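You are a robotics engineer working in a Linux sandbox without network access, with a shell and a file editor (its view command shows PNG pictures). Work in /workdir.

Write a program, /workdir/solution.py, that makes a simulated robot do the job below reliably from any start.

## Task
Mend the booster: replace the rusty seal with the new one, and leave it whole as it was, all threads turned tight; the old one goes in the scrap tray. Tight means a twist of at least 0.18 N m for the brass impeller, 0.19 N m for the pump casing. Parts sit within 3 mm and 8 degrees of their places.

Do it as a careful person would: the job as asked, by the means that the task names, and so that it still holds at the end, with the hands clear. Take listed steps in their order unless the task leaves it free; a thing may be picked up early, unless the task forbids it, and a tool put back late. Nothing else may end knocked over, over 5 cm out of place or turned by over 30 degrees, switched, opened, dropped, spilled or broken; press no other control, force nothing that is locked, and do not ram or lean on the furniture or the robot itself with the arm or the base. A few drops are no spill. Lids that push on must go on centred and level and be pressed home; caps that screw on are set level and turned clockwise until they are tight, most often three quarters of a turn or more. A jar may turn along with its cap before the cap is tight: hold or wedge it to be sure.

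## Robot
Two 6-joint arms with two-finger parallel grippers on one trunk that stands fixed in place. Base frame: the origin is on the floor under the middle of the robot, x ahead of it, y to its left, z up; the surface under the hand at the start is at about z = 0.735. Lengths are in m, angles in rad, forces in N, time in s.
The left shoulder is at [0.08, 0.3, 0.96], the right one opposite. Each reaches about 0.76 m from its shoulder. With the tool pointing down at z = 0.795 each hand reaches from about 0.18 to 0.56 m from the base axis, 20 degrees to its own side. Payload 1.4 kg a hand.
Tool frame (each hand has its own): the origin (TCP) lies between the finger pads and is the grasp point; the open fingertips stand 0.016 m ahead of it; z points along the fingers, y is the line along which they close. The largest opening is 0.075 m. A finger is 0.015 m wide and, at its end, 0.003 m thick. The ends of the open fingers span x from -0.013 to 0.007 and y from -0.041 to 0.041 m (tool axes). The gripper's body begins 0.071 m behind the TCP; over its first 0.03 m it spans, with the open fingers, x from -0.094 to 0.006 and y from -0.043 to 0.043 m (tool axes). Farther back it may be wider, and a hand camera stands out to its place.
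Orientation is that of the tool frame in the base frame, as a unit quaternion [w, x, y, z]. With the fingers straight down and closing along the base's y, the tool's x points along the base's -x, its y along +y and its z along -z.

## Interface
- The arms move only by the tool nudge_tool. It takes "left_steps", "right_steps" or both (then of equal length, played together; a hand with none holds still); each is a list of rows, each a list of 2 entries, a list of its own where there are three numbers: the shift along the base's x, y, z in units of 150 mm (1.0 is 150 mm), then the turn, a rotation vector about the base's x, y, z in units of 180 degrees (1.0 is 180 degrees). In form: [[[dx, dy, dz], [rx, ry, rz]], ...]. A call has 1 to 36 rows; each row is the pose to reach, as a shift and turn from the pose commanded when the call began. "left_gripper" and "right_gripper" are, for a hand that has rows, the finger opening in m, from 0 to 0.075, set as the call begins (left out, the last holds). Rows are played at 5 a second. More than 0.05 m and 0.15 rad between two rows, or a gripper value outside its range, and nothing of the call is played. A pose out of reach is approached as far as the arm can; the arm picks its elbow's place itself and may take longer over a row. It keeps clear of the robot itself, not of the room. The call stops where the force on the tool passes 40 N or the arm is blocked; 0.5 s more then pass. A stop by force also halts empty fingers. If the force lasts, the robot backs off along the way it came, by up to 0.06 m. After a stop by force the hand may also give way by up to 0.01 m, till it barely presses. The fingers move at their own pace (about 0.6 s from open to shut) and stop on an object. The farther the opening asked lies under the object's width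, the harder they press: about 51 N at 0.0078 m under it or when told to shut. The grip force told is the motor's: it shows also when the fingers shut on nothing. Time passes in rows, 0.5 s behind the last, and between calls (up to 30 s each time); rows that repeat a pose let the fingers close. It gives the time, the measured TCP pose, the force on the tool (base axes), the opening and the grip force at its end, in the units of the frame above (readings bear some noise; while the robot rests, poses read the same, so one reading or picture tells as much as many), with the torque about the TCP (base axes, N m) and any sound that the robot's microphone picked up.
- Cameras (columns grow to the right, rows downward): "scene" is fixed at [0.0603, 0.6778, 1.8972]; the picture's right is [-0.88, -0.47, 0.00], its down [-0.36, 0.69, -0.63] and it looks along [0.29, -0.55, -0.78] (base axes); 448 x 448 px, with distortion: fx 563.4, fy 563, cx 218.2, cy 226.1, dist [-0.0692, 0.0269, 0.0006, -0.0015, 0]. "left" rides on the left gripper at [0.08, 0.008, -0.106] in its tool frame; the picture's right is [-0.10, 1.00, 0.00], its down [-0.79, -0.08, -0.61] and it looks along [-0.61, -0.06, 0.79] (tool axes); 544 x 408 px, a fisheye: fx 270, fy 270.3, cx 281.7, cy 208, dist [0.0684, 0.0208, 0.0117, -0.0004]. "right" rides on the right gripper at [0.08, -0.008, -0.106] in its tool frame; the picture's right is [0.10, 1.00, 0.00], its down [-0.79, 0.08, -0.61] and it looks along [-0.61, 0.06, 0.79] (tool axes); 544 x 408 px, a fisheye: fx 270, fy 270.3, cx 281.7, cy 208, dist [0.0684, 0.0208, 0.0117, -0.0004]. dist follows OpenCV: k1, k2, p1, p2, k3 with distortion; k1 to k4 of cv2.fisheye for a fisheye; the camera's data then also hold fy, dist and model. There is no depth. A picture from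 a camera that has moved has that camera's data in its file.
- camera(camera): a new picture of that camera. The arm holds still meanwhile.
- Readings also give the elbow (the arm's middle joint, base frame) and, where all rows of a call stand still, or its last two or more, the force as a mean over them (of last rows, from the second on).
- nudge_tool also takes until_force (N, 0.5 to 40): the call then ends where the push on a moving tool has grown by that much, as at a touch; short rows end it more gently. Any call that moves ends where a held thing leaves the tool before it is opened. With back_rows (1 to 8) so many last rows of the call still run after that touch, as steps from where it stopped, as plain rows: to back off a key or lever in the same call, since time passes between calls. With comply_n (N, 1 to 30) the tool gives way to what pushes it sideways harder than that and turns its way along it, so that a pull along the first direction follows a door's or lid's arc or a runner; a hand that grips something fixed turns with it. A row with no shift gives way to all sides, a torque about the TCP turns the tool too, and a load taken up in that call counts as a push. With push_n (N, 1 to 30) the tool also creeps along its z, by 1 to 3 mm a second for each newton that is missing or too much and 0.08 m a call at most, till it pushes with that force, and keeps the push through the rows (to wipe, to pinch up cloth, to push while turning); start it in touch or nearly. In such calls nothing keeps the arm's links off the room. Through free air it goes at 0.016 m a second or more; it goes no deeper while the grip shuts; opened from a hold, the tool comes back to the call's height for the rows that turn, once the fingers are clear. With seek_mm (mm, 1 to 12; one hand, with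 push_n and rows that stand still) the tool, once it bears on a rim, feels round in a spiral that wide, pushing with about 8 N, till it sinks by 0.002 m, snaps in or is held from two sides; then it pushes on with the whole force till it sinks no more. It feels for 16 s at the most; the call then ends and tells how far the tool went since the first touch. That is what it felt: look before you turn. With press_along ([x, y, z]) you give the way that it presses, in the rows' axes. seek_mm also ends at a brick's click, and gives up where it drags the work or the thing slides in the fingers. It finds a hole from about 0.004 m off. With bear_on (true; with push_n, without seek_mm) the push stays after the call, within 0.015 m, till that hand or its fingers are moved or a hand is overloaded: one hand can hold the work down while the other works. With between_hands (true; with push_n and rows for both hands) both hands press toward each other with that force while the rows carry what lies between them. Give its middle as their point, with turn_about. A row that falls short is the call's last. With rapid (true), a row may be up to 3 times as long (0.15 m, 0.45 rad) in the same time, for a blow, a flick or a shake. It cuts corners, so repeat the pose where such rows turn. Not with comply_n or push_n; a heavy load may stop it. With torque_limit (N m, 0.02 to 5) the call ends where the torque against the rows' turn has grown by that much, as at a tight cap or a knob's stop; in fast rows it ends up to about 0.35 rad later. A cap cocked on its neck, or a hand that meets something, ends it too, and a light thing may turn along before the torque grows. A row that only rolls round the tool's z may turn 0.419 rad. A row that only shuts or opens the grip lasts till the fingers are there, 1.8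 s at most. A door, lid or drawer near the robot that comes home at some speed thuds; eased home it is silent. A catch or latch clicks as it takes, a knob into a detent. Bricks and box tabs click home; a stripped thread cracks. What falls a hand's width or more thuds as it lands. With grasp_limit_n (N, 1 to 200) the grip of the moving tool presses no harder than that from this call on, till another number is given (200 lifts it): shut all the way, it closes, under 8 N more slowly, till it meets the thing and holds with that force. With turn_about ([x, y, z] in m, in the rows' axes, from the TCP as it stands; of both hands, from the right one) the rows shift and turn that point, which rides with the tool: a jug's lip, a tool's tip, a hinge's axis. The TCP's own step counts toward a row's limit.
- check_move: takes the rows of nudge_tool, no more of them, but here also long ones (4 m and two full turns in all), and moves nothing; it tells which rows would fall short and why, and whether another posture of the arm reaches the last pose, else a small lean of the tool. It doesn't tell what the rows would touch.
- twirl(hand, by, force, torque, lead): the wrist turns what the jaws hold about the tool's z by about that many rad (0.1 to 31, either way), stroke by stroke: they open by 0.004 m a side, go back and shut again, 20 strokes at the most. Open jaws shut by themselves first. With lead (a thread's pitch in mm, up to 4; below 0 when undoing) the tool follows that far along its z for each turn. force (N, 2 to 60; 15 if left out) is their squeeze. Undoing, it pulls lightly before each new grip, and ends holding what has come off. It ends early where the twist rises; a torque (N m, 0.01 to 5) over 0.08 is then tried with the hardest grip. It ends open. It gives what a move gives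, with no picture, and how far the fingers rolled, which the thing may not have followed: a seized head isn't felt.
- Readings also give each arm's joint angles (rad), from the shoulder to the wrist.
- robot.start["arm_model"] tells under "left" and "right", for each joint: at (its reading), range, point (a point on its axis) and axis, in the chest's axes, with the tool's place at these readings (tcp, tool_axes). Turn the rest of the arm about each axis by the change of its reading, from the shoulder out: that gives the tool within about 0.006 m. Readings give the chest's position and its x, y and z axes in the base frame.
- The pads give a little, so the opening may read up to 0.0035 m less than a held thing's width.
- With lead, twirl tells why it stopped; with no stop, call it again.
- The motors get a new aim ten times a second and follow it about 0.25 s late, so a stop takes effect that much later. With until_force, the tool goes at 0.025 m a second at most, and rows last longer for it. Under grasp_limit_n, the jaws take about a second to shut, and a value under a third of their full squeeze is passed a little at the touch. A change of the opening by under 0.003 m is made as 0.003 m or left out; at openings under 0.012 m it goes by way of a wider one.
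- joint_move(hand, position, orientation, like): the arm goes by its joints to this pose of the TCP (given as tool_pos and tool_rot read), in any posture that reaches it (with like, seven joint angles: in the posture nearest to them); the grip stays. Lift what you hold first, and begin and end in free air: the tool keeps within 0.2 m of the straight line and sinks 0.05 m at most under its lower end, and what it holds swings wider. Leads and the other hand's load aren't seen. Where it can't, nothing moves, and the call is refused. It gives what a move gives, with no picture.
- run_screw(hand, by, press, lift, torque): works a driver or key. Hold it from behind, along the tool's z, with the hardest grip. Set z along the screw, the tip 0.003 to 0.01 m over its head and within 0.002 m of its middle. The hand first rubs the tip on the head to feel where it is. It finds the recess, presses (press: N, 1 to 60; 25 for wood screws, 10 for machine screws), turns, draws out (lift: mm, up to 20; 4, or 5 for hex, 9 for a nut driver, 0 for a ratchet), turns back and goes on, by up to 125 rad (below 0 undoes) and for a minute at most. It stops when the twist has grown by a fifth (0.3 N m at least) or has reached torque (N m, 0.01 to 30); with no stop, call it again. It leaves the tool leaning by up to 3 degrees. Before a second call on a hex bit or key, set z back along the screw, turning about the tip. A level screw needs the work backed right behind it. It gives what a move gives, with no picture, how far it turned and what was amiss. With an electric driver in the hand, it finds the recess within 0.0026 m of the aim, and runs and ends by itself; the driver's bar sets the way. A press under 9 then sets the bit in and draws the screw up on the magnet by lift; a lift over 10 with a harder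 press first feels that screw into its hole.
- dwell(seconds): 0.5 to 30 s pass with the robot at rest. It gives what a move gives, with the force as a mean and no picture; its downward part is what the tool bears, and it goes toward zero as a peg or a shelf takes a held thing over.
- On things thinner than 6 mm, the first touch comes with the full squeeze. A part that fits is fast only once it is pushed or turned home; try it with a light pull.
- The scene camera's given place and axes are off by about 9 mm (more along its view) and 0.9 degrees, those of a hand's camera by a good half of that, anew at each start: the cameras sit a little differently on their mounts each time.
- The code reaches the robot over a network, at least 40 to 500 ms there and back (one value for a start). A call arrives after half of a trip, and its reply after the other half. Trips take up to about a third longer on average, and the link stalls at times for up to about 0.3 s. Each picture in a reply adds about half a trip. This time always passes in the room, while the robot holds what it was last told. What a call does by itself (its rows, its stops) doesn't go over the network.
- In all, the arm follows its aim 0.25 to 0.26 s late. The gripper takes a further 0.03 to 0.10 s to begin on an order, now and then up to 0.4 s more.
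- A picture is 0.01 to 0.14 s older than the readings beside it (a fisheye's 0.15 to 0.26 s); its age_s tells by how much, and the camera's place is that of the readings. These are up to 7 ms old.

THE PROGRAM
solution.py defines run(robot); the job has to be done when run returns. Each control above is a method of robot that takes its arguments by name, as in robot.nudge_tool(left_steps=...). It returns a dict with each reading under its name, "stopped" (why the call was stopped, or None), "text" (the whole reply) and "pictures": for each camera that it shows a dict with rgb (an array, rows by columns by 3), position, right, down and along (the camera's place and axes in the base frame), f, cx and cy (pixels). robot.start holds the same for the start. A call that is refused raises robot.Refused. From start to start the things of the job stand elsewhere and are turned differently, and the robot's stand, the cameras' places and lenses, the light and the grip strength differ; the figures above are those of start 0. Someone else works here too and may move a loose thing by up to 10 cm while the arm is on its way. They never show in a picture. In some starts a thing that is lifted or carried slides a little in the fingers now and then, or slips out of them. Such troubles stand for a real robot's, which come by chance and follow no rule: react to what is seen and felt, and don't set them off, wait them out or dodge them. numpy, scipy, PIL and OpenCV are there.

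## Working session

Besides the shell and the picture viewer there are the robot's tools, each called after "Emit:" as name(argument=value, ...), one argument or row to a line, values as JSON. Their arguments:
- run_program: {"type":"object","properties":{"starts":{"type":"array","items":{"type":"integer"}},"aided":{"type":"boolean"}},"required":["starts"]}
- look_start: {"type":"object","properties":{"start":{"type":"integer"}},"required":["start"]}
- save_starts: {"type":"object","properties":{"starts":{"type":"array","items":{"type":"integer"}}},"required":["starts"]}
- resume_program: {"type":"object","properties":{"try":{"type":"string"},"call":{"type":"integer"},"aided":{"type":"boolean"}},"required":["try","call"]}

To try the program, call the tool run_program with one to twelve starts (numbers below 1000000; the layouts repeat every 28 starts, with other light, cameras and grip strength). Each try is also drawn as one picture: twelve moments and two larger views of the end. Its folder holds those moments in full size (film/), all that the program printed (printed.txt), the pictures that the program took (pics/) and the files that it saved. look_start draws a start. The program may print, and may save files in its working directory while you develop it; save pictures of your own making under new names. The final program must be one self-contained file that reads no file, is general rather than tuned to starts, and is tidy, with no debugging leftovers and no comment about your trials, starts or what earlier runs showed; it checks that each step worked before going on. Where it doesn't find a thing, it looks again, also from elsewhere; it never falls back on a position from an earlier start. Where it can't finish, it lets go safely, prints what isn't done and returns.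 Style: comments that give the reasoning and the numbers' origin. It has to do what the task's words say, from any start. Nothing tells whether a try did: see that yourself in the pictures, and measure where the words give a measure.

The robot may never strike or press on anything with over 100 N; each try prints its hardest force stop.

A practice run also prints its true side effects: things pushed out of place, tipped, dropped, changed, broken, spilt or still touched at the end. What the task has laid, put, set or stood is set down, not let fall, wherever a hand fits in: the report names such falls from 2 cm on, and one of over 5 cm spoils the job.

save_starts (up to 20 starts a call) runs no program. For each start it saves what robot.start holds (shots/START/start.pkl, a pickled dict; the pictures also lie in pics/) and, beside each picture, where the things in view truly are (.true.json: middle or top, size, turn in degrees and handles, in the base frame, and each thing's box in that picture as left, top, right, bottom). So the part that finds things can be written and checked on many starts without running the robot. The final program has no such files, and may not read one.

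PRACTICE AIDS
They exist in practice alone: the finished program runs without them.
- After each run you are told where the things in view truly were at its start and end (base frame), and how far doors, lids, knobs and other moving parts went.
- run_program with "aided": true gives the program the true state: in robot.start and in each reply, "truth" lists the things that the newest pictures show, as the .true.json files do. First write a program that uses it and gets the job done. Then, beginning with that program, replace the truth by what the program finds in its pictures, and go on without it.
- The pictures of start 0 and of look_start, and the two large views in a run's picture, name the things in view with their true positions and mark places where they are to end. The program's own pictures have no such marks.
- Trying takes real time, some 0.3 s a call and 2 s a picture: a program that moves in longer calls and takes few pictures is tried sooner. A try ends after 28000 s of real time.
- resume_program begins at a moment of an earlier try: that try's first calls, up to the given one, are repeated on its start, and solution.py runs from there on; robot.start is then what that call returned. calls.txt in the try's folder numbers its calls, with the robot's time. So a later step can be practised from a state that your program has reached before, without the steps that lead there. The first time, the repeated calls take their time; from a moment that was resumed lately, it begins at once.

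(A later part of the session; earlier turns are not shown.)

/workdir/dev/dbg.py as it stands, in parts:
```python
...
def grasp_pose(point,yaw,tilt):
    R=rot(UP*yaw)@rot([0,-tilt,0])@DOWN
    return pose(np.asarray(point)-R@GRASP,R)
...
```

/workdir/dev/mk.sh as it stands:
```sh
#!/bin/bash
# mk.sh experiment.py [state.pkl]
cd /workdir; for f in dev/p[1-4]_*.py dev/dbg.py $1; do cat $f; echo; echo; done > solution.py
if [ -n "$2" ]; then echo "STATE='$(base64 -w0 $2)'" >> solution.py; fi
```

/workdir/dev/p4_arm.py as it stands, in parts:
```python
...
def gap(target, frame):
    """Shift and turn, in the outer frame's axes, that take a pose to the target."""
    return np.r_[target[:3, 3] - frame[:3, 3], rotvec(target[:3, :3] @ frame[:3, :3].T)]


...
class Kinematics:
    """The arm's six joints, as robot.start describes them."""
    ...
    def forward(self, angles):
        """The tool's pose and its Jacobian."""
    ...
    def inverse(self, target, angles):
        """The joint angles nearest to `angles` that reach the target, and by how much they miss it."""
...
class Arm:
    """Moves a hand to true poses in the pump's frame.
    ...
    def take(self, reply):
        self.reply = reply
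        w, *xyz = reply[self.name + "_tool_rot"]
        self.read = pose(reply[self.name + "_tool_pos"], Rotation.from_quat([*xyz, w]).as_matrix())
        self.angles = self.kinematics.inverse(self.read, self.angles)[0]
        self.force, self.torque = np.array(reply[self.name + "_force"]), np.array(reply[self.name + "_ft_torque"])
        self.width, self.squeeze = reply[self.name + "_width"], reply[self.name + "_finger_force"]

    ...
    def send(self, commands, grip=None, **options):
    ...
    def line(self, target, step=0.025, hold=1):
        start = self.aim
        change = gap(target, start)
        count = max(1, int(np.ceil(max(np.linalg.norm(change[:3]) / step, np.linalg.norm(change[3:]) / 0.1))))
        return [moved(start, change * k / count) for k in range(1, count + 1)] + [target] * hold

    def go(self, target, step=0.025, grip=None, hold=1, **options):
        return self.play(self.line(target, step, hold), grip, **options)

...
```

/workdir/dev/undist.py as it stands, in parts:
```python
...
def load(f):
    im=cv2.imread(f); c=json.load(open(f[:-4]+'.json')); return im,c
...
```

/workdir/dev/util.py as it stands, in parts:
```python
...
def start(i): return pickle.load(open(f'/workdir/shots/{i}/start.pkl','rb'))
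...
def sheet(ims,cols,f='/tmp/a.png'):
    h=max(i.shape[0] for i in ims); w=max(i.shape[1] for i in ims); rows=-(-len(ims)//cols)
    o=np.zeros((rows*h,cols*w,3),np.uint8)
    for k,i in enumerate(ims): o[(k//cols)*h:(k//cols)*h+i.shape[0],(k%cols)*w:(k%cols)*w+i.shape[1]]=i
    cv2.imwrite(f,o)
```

```bash
cd /workdir; grep -v -e '  fix' -e refine $(ls -d runs/* | tail -1)/printed.txt | cut -c1-250
```

```text
hold [ 1.1  0.  13. ]
== offset (2, 0)
hover part [3.  1.1] 0.904 tilt 0 tool-says [  3.6   0.7 904.2] F [-0.7  0.  -0.9] body [0.439, 0.0, 0.808] -90.0
down part [3.  1.1] 0.871 tilt 18 tool-says [  5.5   1.1 870.9] F [0.3 0.9 4.6] body [0.439, 0.0, 0.808] -90.0
wiggle part [2.2 0.5] 0.871 tilt 17 tool-says [  5.    1.  870.3] F [-2.   1.6  3.4] body [0.439, 0.0, 0.808] -90.0
== offset (0, 2)
hover part [-1.4  0.2] 0.904 tilt 19 tool-says [  0.9   1.3 903.9] F [-0.6  0.  -0.3] body [0.439, 0.0, 0.808] -90.0
down part [ 1.4 -0.2] 0.869 tilt 12 tool-says [  1.5  -0.8 866.7] F [ 1.3 -1.1  4.1] body [0.439, 0.0, 0.808] -90.0
wiggle part [ 1.4 -0.2] 0.868 tilt 11 tool-says [  1.3  -0.8 866.3] F [-0.8  1.2  2.4] body [0.439, 0.0, 0.808] -90.0
== offset (-3.5, 0)
hover part [-2.8  0.3] 0.907 tilt 12 tool-says [ -3.3  -0.7 904.7] F [ 0.1  0.7 -0.5] body [0.439, 0.0, 0.808] -90.0
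down part [ 1.4 -0.2] 0.868 tilt 11 tool-says [  1.6   0.2 868.6] F [ 1.1 -1.1  2.2] body [0.439, 0.0, 0.808] -90.0
wiggle part [ 1.4 -0.2] 0.868 tilt 11 tool-says [  1.5   0.3 868.5] F [-2.   1.   1.2] body [0.439, 0.0, 0.808] -90.0
== offset (0, -3.5)
hover part [ 0.9 -4.4] 0.903 tilt 12 tool-says [  1.1  -4.3 903. ] F [-1.3 -0.4 -0.4] body [0.439, 0.0, 0.808] -90.0
down part [ 1.4 -0.2] 0.869 tilt 12 tool-says [  1.6  -0.2 868.8] F [-0.5  0.6  4.9] body [0.439, 0.0, 0.808] -90.0
wiggle part [ 1.4 -0.2] 0.868 tilt 9 tool-says [  1.1   0.1 868.3] F [-3.1  2.6  4. ] body [0.439, 0.0, 0.808] -90.0
== offset (5, 0)
hover part [ 6.2 -1.5] 0.902 tilt 10 tool-says [  5.7  -1.2 902.1] F [-0.8  0.3 -0.5] body [0.439, 0.0, 0.808] -90.0
down part [12.8 -0.1] 0.885 tilt 26 tool-says [ 14.8   0.4 883.8] F [-0.8  0.4  6.1] body [0.439, 0.0, 0.808] -90.0
wiggle part [11.4  0.1] 0.876 tilt 38 tool-says [ 14.3   0.2 873.3] F [-2.8  2.   2.8] body [0.439, 0.0, 0.808] -90.0
== offset (0, 5)
hover part [-1.7  3.8] 0.906 tilt 29 tool-says [  3.3   5.4 906.5] F [-2.3  2.1  1.2] body [0.436, 0.001, 0.808] -91.0
down part [-1.7  3.8] 0.905 tilt 26 tool-says [ -1.3   3.8 905.1] F [-2.4  2.5 17.5] body [0.436, 0.001, 0.808] -91.0
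wiggle part [11.4  0.1] 0.877 tilt 43 tool-says [ 12.5  -0.5 874. ] F [-1.3  1.3  3.8] body [0.436, 0.001, 0.808] -91.0
```

```bash
cd /workdir; cat > /tmp/e10.py <<'EOF'
def run(robot):
    T=np.radians(25); D=np.radians
    out={}
    for h in('left','right'):
        a=Arm(robot,h); K=a.kinematics; a.take(robot.dwell(seconds=0.5)); a.command=a.read
        a.go(grasp_pose([0.45,0.16*a.side,0.96],-0.35*a.side,T))
        q0=K.inverse(a.command,a.angles)[0]; L=[]
        for s in np.r_[np.arange(0,8),np.arange(8,-8,-1),np.arange(-8,9)]*0.003:
            q=q0+s*np.array([1,1,1,1,1,1]); a.send([K.forward(q)[0]]*2); L.append(np.r_[q,a.angles,a.force,a.torque])
        for k in range(3):
            a.take(robot.dwell(seconds=3)); L.append(np.r_[q,a.angles,a.force,a.torque])
        out[h]=np.array(L)
        a.go(grasp_pose([0.39,0.3*a.side,0.92],0,T))
    pickle.dump(out,open('hyst.pkl','wb'))
EOF
dev/mk.sh /tmp/e10.py
```

```text
(no output)
```

Emit:
run_program(
  starts=[0,13,22,35],
)

```text
start 0: the program ran to its end; ended at 115 s after 94 calls; force stops 0; side effects: none; picture: runs/018_start0/film.png
truly, at the start (base frame, m): new seal middle [0.398, 0.193, 0.757], turned 146.0 degrees; pump casing middle [0.432, 0.0, 0.876], turned -90.0 degrees; scrap tray top [0.502, -0.255, 0.751], turned -90.0 degrees; scrap tray middle [0.502, -0.255, 0.759], turned -90.0 degrees; booster pump body middle [0.439, 0.0, 0.808], turned -90.0 degrees; seal repair kit board middle [0.432, 0.0, 0.757], turned -90.0 degrees; seal repair leaflet middle [0.744, -0.038, 0.868], turned -91.0 degrees
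truly, at the end (base frame, m): new seal middle [0.398, 0.193, 0.757], turned 146.0 degrees; pump casing middle [0.432, 0.0, 0.876], turned -90.0 degrees; scrap tray top [0.502, -0.255, 0.751], turned -90.0 degrees; scrap tray middle [0.502, -0.255, 0.759], turned -90.0 degrees; booster pump body middle [0.439, 0.0, 0.808], turned -90.0 degrees; seal repair kit board middle [0.432, 0.0, 0.757], turned -90.0 degrees; seal repair leaflet middle [0.744, -0.038, 0.868], turned -91.0 degrees

start 13: the program ran to its end; ended at 135 s after 94 calls; force stops 0; side effects: none; picture: runs/018_start13/film.png
truly, at the start (base frame, m): new seal middle [0.285, 0.133, 0.757], turned -79.0 degrees; pump casing middle [0.432, 0.0, 0.876], turned -90.0 degrees; scrap tray top [0.502, -0.255, 0.751], turned -90.0 degrees; scrap tray middle [0.502, -0.255, 0.759], turned -90.0 degrees; booster pump body middle [0.439, 0.0, 0.808], turned -90.0 degrees; seal repair kit board middle [0.432, 0.0, 0.757], turned -90.0 degrees; seal repair leaflet middle [0.772, -0.087, 0.868], turned -88.0 degrees
truly, at the end (base frame, m): new seal middle [0.285, 0.133, 0.757], turned -79.0 degrees; pump casing middle [0.432, 0.0, 0.876], turned -90.0 degrees; scrap tray top [0.502, -0.255, 0.751], turned -90.0 degrees; scrap tray middle [0.502, -0.255, 0.759], turned -90.0 degrees; booster pump body middle [0.439, 0.0, 0.808], turned -90.0 degrees; seal repair kit board middle [0.432, 0.0, 0.757], turned -90.0 degrees; seal repair leaflet middle [0.772, -0.087, 0.868], turned -88.0 degrees

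start 22: the program ran to its end; ended at 116 s after 94 calls; force stops 0; side effects: none; picture: runs/018_start22/film.png
truly, at the start (base frame, m): new seal middle [0.386, 0.194, 0.757], turned -134.0 degrees; pump casing middle [0.432, 0.0, 0.876], turned -90.0 degrees; scrap tray top [0.502, -0.255, 0.751], turned -90.0 degrees; scrap tray middle [0.502, -0.255, 0.759], turned -90.0 degrees; booster pump body middle [0.439, 0.0, 0.808], turned -90.0 degrees; seal repair kit board middle [0.432, 0.0, 0.757], turned -90.0 degrees
truly, at the end (base frame, m): new seal middle [0.386, 0.194, 0.757], turned -134.0 degrees; pump casing middle [0.432, 0.0, 0.876], turned -90.0 degrees; scrap tray top [0.502, -0.255, 0.751], turned -90.0 degrees; scrap tray middle [0.502, -0.255, 0.759], turned -90.0 degrees; booster pump body middle [0.439, 0.0, 0.808], turned -90.0 degrees; seal repair kit board middle [0.432, 0.0, 0.757], turned -90.0 degrees

start 35: the program ran to its end; ended at 137 s after 94 calls; force stops 0; side effects: none; picture: runs/018_start35/film.png
truly, at the start (base frame, m): new seal middle [0.463, 0.154, 0.757], turned -101.0 degrees; pump casing middle [0.432, 0.0, 0.876], turned -90.0 degrees; scrap tray top [0.502, -0.255, 0.751], turned -90.0 degrees; scrap tray middle [0.502, -0.255, 0.759], turned -90.0 degrees; booster pump body middle [0.439, 0.0, 0.808], turned -90.0 degrees; seal repair kit board middle [0.432, 0.0, 0.757], turned -90.0 degrees
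truly, at the end (base frame, m): new seal middle [0.463, 0.154, 0.757], turned -101.0 degrees; pump casing middle [0.432, 0.0, 0.876], turned -90.0 degrees; scrap tray top [0.502, -0.255, 0.751], turned -90.0 degrees; scrap tray middle [0.502, -0.255, 0.759], turned -90.0 degrees; booster pump body middle [0.439, 0.0, 0.808], turned -90.0 degrees; seal repair kit board middle [0.432, 0.0, 0.757], turned -90.0 degrees
```

```bash
cd /workdir; python3 -c "import matplotlib; print(matplotlib.__version__)"; python3 - <<'EOF'
import sys; sys.path.insert(0,'dev')
from util import *
fs=sorted(glob.glob('runs/*/hyst.pkl')); print(fs)
ims=[]
for f in fs:
    o=pickle.load(open(f,'rb'))
    for h in o:
        L=o[h]; c=L[:,:6]-L[0,:6]; r=L[:,6:12]-L[0,:6]
        for j in range(6):
            im=np.full((200,200,3),255,np.uint8); P=lambda x,y:(int(100+x*2800),int(100-y*2800))
            cv2.line(im,P(-.03,-.03),P(.03,.03),(200,200,200))
            for k in range(len(L)-1): cv2.line(im,P(c[k,j],r[k,j]),P(c[k+1,j],r[k+1,j]),(0,0,255) if k<8 else (255,0,0) if k<24 else (0,150,0)); cv2.circle(im,P(c[k,j],r[k,j]),1,(0,0,0))
            cv2.rectangle(im,(0,0),(199,199),(0,0,0)); ims.append(im)
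        lag=(r-c)*1000
        print(f[5:16],h,'down',lag[19:24].mean(0).round(1),'+-',lag[19:24].std(0).round(1),'up',lag[35:41].mean(0).round(1),'+-',lag[35:41].std(0).round(1),'creep',(lag[-1]-lag[40]).round(1))
sheet(ims,12)
EOF
```

```text
['runs/018_start0/hyst.pkl', 'runs/018_start13/hyst.pkl', 'runs/018_start22/hyst.pkl', 'runs/018_start35/hyst.pkl']
018_start0/ left down [1.1 6.2 3.8 2.8 1.3 3.8] +- [0.6 1.5 2.7 2.4 1.6 2.5] up [-3.8 -5.4  1.5 -4.9 -3.3 -4.4] +- [0.8 2.  1.8 2.3 1.4 2.2] creep [ 0.9  0.1  2.2 -0.4 -0.4 -1. ]
018_start0/ right down [2.9 7.8 0.7 4.4 3.6 2.8] +- [0.4 1.2 3.3 2.8 1.1 1.4] up [-2.2 -7.1  2.1 -6.5 -3.6 -4.8] +- [1.8 1.6 2.4 2.  3.1 1.9] creep [ 2.1 -0.2  0.6 -0.1  3.1  3.5]
018_start13 left down [ 4.1  3.8  5.8 -0.   5.   5.5] +- [1.4 1.8 4.1 2.5 1.8 2.6] up [-3.6 -8.  -0.9 -5.2 -2.9 -2.3] +- [1.3 1.2 2.  1.3 2.1 3. ] creep [ 0.6 -1.1  2.8 -1.9 -0.2 -1.7]
018_start13 right down [3.1 6.5 1.  1.4 2.9 4.1] +- [1.  2.  2.6 3.5 2.1 1.4] up [-2.7 -2.2 -3.8 -3.5 -5.9 -3.4] +- [1.3 1.5 3.2 1.7 1.9 2.1] creep [ 0.4  0.9 -0.4  1.4 -0.2  0.4]
018_start22 left down [1.9 5.2 2.8 0.8 3.5 6.1] +- [1.8 3.6 4.6 4.3 1.5 2.3] up [-2.7 -5.4  2.2 -5.2 -2.8 -2.7] +- [0.8 1.4 1.2 2.8 1.  1.7] creep [ 0.5 -0.8  2.3 -1.5  0.2  0.5]
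018_start22 right down [3.7 6.8 0.1 3.7 5.9 4.9] +- [0.9 4.  1.8 1.9 3.2 2.4] up [-3.9 -4.9  0.4 -3.2 -6.  -4.5] +- [1.6 0.6 1.7 1.6 3.4 1.6] creep [ 1.4 -0.   0.   0.   0.5  1.3]
018_start35 left down [2.3 3.7 4.1 3.7 5.7 2.7] +- [1.1 1.3 1.5 1.9 1.5 2.3] up [-3.3 -7.6  2.2 -5.8 -3.7 -3.5] +- [1.1 1.5 2.9 2.7 2.  2.4] creep [ 0.7 -0.4  1.3 -0.9  0.3  0.6]
018_start35 right down [2.4 4.5 1.6 1.7 3.  2.6] +- [0.7 2.7 3.3 4.6 2.8 2.5] up [-3.  -8.7  3.  -4.9 -4.3 -5.1] +- [1.1 1.4 1.3 1.5 1.9 2.2] creep [ 1.2  1.3 -0.1  1.1  2.4  2.8]Traceback (most recent call last):
  File "<string>", line 1, in <module>
    import matplotlib; print(matplotlib.__version__)
    ^^^^^^^^^^^^^^^^^
ModuleNotFoundError: No module named 'matplotlib'
```

View /tmp/a.png

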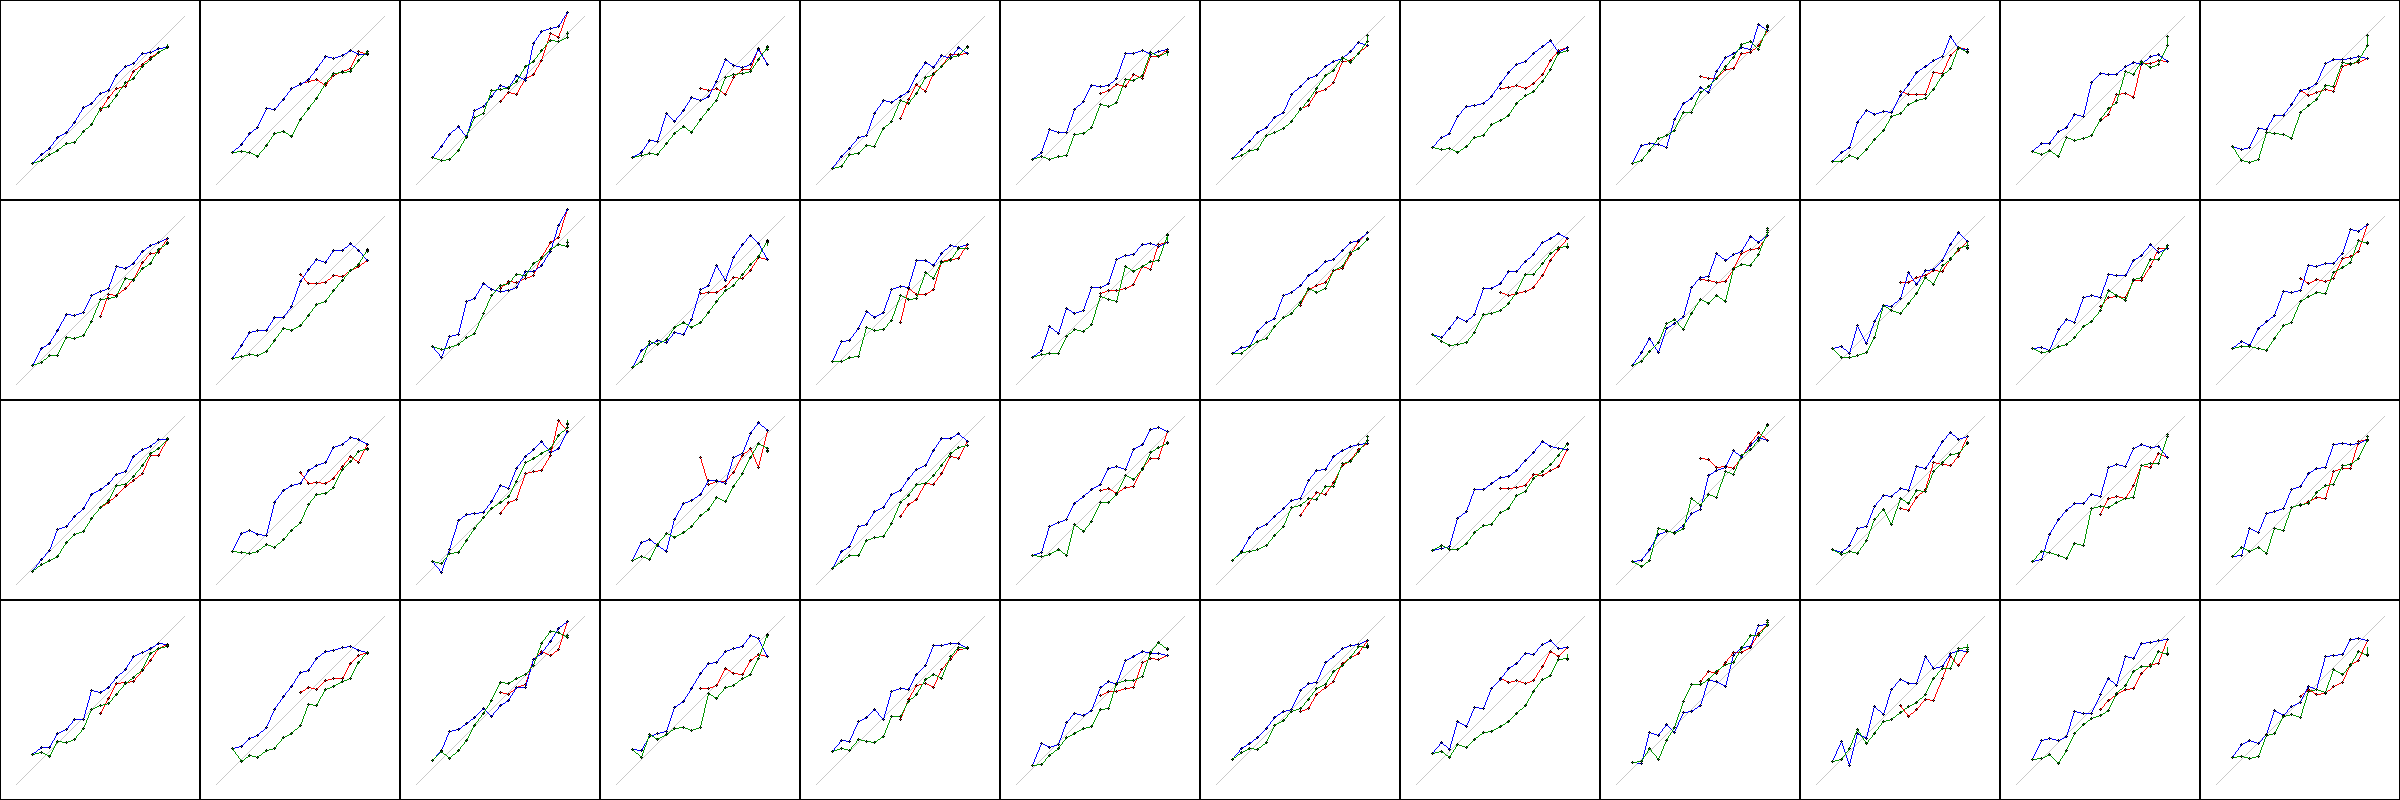

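```bash
cd /workdir; cat > /tmp/k3.py <<'EOF'
exec(open('/workdir/dev/env.py').read()); exec(open('/workdir/dev/p4_arm.py').read())
s=start(0); K=Kinematics(s['arm_model']['left'],np.array(s['chest position']))
L=pickle.load(open('runs/018_start0/hyst.pkl','rb'))['left']
for l in L:
    c=K.forward(l[:6])[0]; r=K.forward(l[6:12])[0]; print(((c[:3,3]-K.forward(L[0,:6])[0][:3,3])*1000).round(1),(gap(r,c)*1000).round(1),((l[6:12]-l[:6])*1000).round(1),l[12:15])
EOF
python3 /tmp/k3.py
```

```text
[0. 0. 0.] [-0.7  0.6 -2.4 -3.4 11.5  3. ] [-3.7  5.9 -0.4  4.2 -6.7  2.3] [ 0.7 -0.3 -0.8]
[-1.6 -0.3 -2.3] [ 0.1  0.3 -1.3 -1.3  4.3  1.3] [-1.9  3.7 -0.5  0.4 -2.7  0.5] [-1.3  1.1 -1.1]
[-3.3 -0.6 -4.6] [ 1.6  0.1  0.9 -2.  -4.3  1.2] [-1.7  1.2 -3.9 -2.  -0.6 -0.4] [ 0.2  0.  -0.7]
[-5.  -0.9 -6.8] [  2.2   0.1   2.2  -7.7 -10.   -2.2] [-4.  -3.7 -1.3 -7.1 -6.  -4.1] [0.4 0.2 0.4]
[-6.7 -1.2 -9. ] [ 1.6 -0.2  2.3 -4.7 -8.8 -1.9] [-1.7 -3.3 -2.8 -3.8 -2.7 -2.7] [0.2 0.1 0.7]
[ -8.4  -1.5 -11.2] [ 1.4  0.2  2.3 -3.3 -9.3 -5.8] [-2.2 -4.8 -1.  -4.2 -3.  -7.5] [1.2 1.  0.7]
[-10.1  -1.7 -13.4] [ 0.6  0.8  1.2 -3.6 -7.6 -0.1] [-2.8 -6.7  5.6 -7.2 -1.7 -2.5] [-0.1  0.5 -0.1]
[-11.8  -2.  -15.6] [ 0.7  0.9  1.1 -3.9 -3.8 -2.6] [-4.1 -3.8  1.4 -2.7 -4.6 -5.3] [-0.7 -0.2 -0.5]
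[-13.5  -2.2 -17.8] [ 1.2  0.7  1.3 -8.4 -9.2 -3.2] [ -5.2  -7.8   7.3 -11.2  -7.2  -6.1] [0.2 0.3 1. ]
[-11.8  -2.  -15.6] [-0.3  0.9  0.3 -1.6 -1.8 -1.9] [-2.4 -4.7  5.3 -3.  -2.4 -3.7] [0.8 0.1 0. ]
[-10.1  -1.7 -13.4] [-0.7  0.2 -1.9 -1.4  2.4 -2. ] [-0.9 -0.5  7.6 -5.5 -3.1 -1.9] [ 0.4 -0.5 -0.1]
[ -8.4  -1.5 -11.2] [-1.8 -0.1 -2.9  2.2  6.4  0.9] [ 1.8  0.8  9.3 -3.3  0.8  2.6] [-0.1  0.   0.9]
[-6.7 -1.2 -9. ] [-2.3  0.1 -3.6  1.9 11.1  3.1] [ 1.2  2.8  8.1  0.1 -0.3  4.8] [-0.9 -0.2 -1.1]
[-5.  -0.9 -6.8] [-1.  -0.4 -2.2  4.3  9.   6. ] [ 2.8  6.5 -1.9  5.5  4.3  7.7] [ 0.7 -0.3 -0.4]
[-3.3 -0.6 -4.6] [-1.  -0.4 -2.7  4.4  6.9 -0. ] [2.7 4.8 2.8 0.4 2.7 1.8] [-0.7 -1.  -0.7]
[-1.6 -0.3 -2.3] [ 0.  -0.2 -2.   0.6  4.   1.7] [ 0.3  4.4  1.3 -1.7  0.1  2.1] [ 3.9 -2.9  1. ]
[0. 0. 0.] [-1.5 -0.5 -3.8  2.8 10.4  2.3] [ 2.5  5.6  5.2 -0.1  1.2  4.7] [ 0.  -0.5  0. ]
[1.6 0.3 2.3] [-2.1  0.  -4.4  3.7 15.1  6.9] [1.6 7.2 4.4 3.9 2.1 8.3] [ 0.  -0.7 -0.6]
[3.3 0.7 4.6] [-1.6 -0.2 -3.7  6.7 10.6  3.8] [3.5 6.1 3.8 2.3 5.7 5.4] [ 0.4 -0.3 -0.2]
[4.9 1.  7. ] [-1.5  0.5 -4.   5.2 11.3  5.9] [1.  5.5 5.3 1.5 4.1 5.7] [-0.5 -1.  -0.5]
[6.5 1.4 9.3] [-1.2  0.1 -3.5  3.9 14.  -0.3] [ 0.2  9.  -1.5  7.  -0.8  0.3] [-0.3 -0.3  0.1]
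[ 8.1  1.8 11.7] [-1.4 -0.1 -3.8  3.5 10.1  2. ] [1.7 5.1 5.5 0.1 1.7 3.3] [ 0.2 -0.2 -0.6]
[ 9.6  2.2 14.1] [-2.   0.2 -4.5  2.1 15.3  6.1] [0.6 6.2 5.5 3.4 0.5 7.4] [-1.4 -0.4 -0.4]
[11.2  2.6 16.5] [-1.6 -0.2 -3.6  3.4 11.2  0.9] [1.7 5.  4.4 2.3 0.9 2.4] [ 0.2 -0.8 -1. ]
[12.7  3.  18.9] [-1.6 -0.2 -3.4  2.1 12.   1. ] [ 1.1  5.1  3.4  3.5 -0.5  2.7] [-0.3  0.  -0.3]
[11.2  2.6 16.5] [-0.1 -0.3 -0.9 -1.9  3.8 -0.1] [-0.6  2.7 -0.7  1.  -2.9  0.8] [-0.4  0.8 -0.5]
[ 9.6  2.2 14.1] [ 1.2  0.2  1.5 -1.6 -5.2 -2.1] [-1.5 -0.8 -3.3 -1.2 -1.6 -3.3] [0.9 0.5 1.2]
[ 8.1  1.8 11.7] [  1.8   0.3   3.3  -5.4 -11.5  -3.2] [-3.2 -5.1 -2.9 -4.5 -4.2 -5. ] [-0.1 -1.1  0.7]
[6.5 1.4 9.3] [ 1.3  0.6  2.3 -3.1 -8.4 -5.5] [-3.4 -4.2 -1.1 -3.6 -4.2 -7.8] [ 0.3  1.  -0.5]
[4.9 1.  7. ] [ 0.5  1.3  0.5 -6.1 -1.5 -0.3] [-6.1 -2.9  2.6 -3.  -7.6 -3.4] [-2.   0.8 -0.8]
[3.3 0.7 4.6] [ 1.   1.5  1.9 -3.4 -6.8 -2.1] [-5.2 -5.2  1.3 -3.6 -4.1 -6.1] [0.3 1.  0. ]
[1.6 0.3 2.3] [  0.9   1.7   2.4  -5.1 -10.9  -2.4] [ -5.9 -10.    6.5  -8.5  -4.7  -7. ] [ 0.   0.1 -0.4]
[0. 0. 0.] [ 1.1  1.1  2.  -2.8 -9.8  1.6] [-3.2 -7.   3.6 -6.8 -0.1 -1.7] [-0.5  0.   0.3]
[-1.6 -0.3 -2.3] [ 1.6  1.2  2.3 -5.4 -9.7 -1.2] [-5.3 -6.   1.3 -6.3 -4.3 -5.2] [0.2 0.4 0.5]
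[-3.3 -0.6 -4.6] [  1.8   1.    2.3  -4.2 -10.3  -3.2] [-4.5 -5.3  0.6 -6.3 -3.5 -6.9] [0.4 0.  1.1]
[-5.  -0.9 -6.8] [-0.1  1.2  0.3 -0.5 -0.9  1. ] [-2.8 -3.1  3.1 -1.  -0.9 -1.6] [-2.3  0.3  0.4]
[-6.7 -1.2 -9. ] [ 0.7  1.4  0.5 -1.7 -3.  -1.4] [-4.4 -2.4  1.7 -2.7 -2.8 -5.1] [ 0.3  0.3 -0.3]
[ -8.4  -1.5 -11.2] [ 0.9  0.6  1.5 -3.4 -7.4 -4. ] [-2.9 -5.3  2.8 -5.7 -3.2 -6.1] [-0.3  0.5 -0.8]
[-10.1  -1.7 -13.4] [  1.4   0.6   2.4  -6.6 -11.1   1.5] [-3.7 -7.8  3.1 -8.  -2.9 -1.1] [-0.1 -0.2  0.7]
[-11.8  -2.  -15.6] [  1.9   0.3   2.9  -7.3 -11.5  -3.1] [-3.9 -6.9  0.  -6.6 -5.1 -5.5] [0.3 0.2 0.1]
[-13.5  -2.2 -17.8] [  2.2   0.8   3.3  -6.8 -11.8  -3.1] [-5.3 -6.7 -1.7 -5.2 -5.  -7. ] [ 1.   0.3 -0.2]
[-13.5  -2.2 -17.8] [  2.    0.8   3.2  -6.8 -11.8  -3.1] [-5.1 -7.4 -0.4 -5.8 -5.  -6.8] [0.8 0.8 0. ]
[-13.5  -2.2 -17.8] [ 1.7  0.8  2.8 -6.5 -9.9 -3.1] [-5.  -6.6 -0.2 -4.9 -5.3 -6.6] [0.1 0.2 0.4]
[-13.5  -2.2 -17.8] [ 1.6  0.6  2.6 -6.1 -9.9 -5.1] [-4.3 -6.6  0.5 -5.6 -5.4 -8. ] [-0.3 -0.1  0.4]
```

```bash
cd /workdir; cat > /tmp/v1.py <<'EOF'
exec(open('/workdir/dev/env.py').read())
def crop(f,c,w,S):
    im=cv2.imread(f); x,y=c; im=im[max(0,y-w):y+w,max(0,x-w):x+w]; return (255*(cv2.resize(im,None,fx=S,fy=S,interpolation=cv2.INTER_CUBIC)/255.)**.7).astype(np.uint8)
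R='runs/%s_start0/pics/%d_%s.png'
sheet([crop(R%('010',323,'left'),(286,190),45,6),crop(R%('010',331,'left'),(283,175),45,6),crop(R%('010',344,'left'),(283,160),45,6),crop(R%('010',352,'left'),(283,160),45,6),
crop(R%('009',250,'left'),(407,103),45,6),crop(R%('009',265,'right'),(484,88),45,6),crop(R%('009',281,'right'),(280,185),45,6),crop(R%('009',294,'right'),(282,170),45,6)],4)
EOF
python3 /tmp/v1.py
```

```text
(no output)
```

View /tmp/a.png

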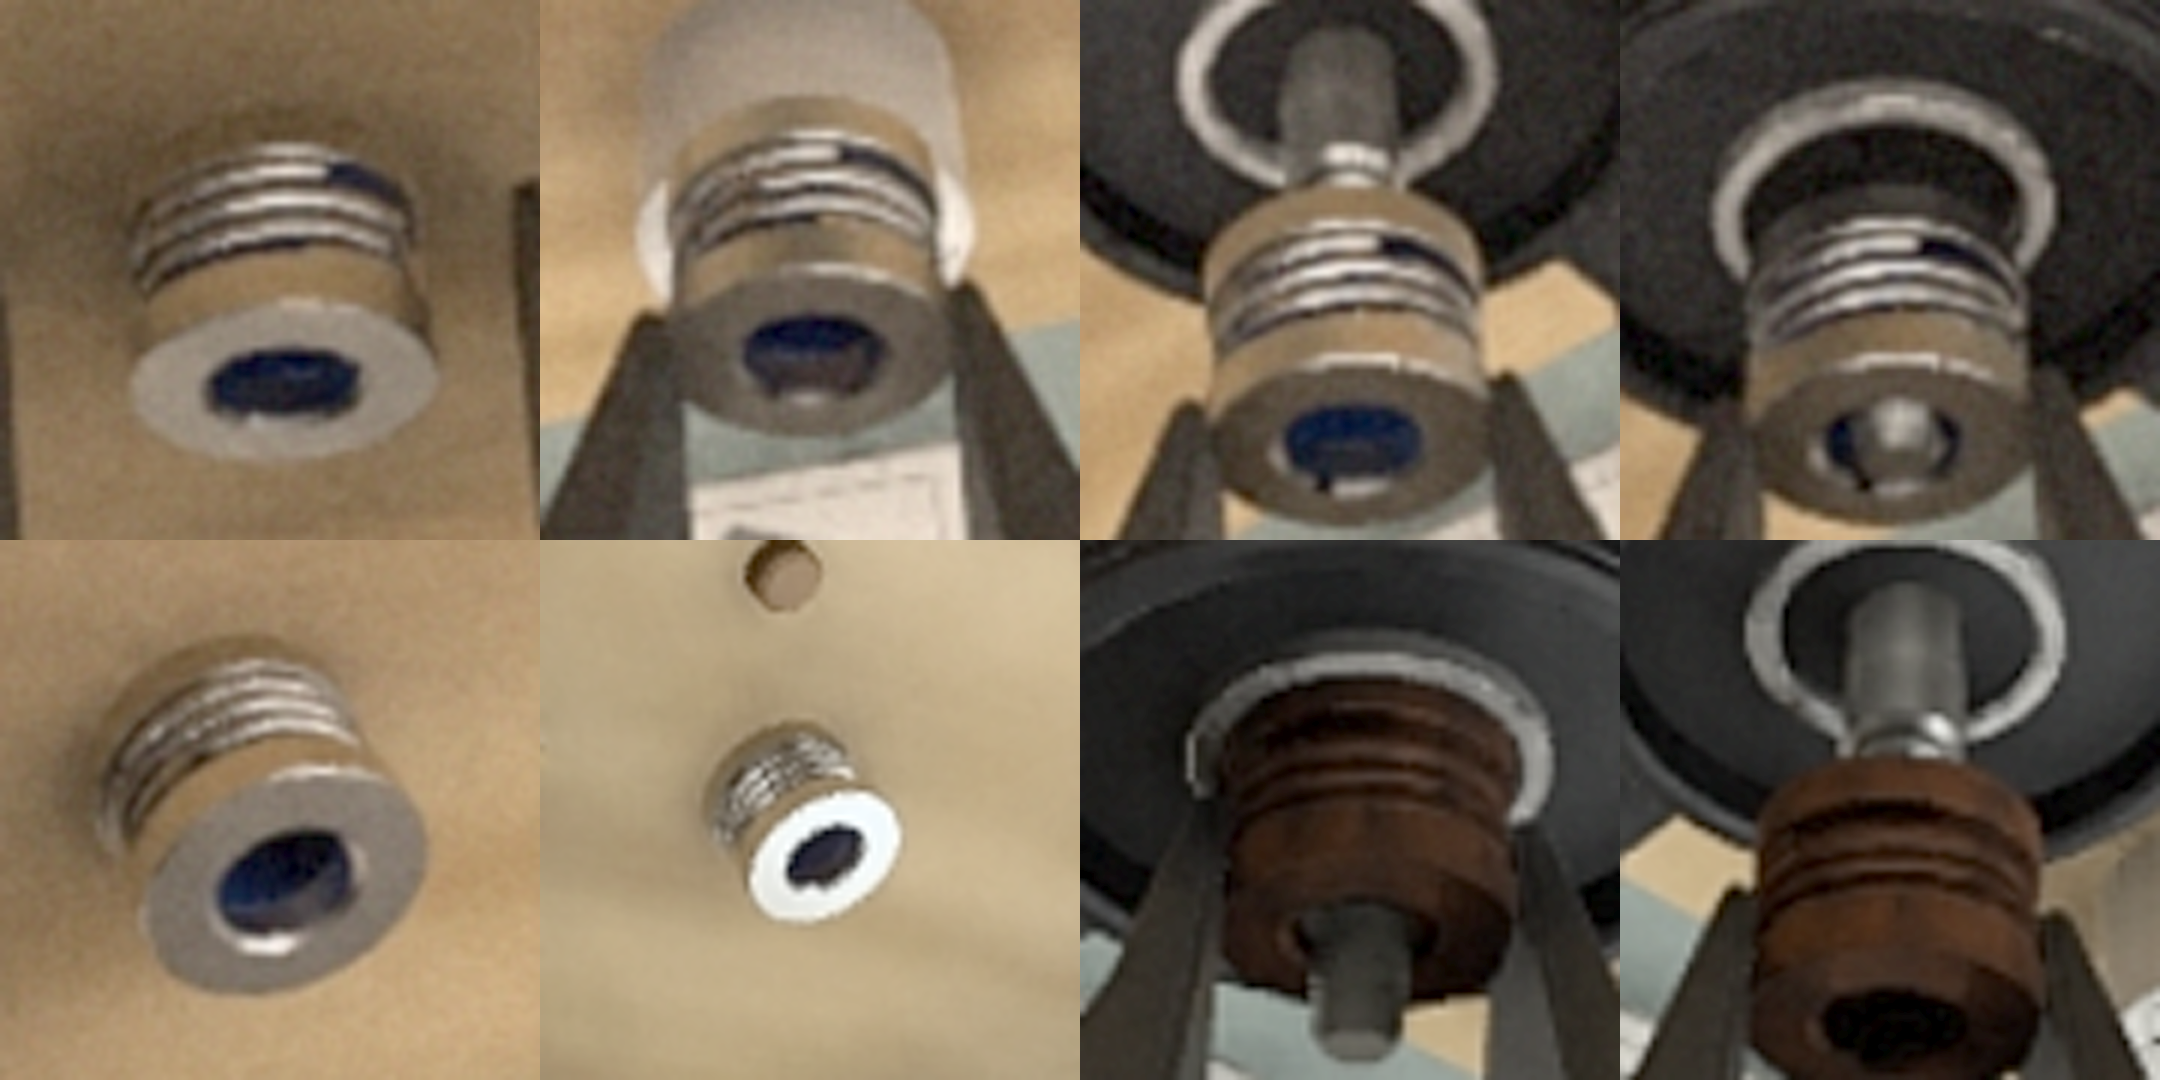

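```bash
cd /workdir; cat > /tmp/v1.py <<'EOF'
exec(open('/workdir/dev/env.py').read())
def crop(f,c,w,S):
    im=cv2.imread(f); x,y=c; im=im[max(0,y-w):y+w,max(0,x-w):x+w]; return (255*(cv2.resize(im,None,fx=S,fy=S,interpolation=cv2.INTER_CUBIC)/255.)**.6).astype(np.uint8)
R='runs/%s_start0/pics/%d_%s.png'
sheet([crop(R%('014',545,'left'),(283,145),90,3),crop(R%('014',554,'left'),(283,145),90,3),crop(R%('013',525,'left'),(283,120),90,3),crop(R%('013',531,'left'),(283,140),90,3),
crop(R%('013',491,'left'),(283,140),90,3),crop(R%('013',504,'left'),(283,170),90,3),crop(R%('013',512,'left'),(283,160),90,3),crop(R%('013',522,'left'),(283,130),90,3),
crop(R%('011',365,'left'),(283,150),67,4),crop(R%('011',380,'left'),(283,180),67,4),crop(R%('011',386,'left'),(283,170),67,4),crop(R%('011',401,'left'),(283,170),67,4)],4)
EOF
python3 /tmp/v1.py
```

```text
(no output)
```

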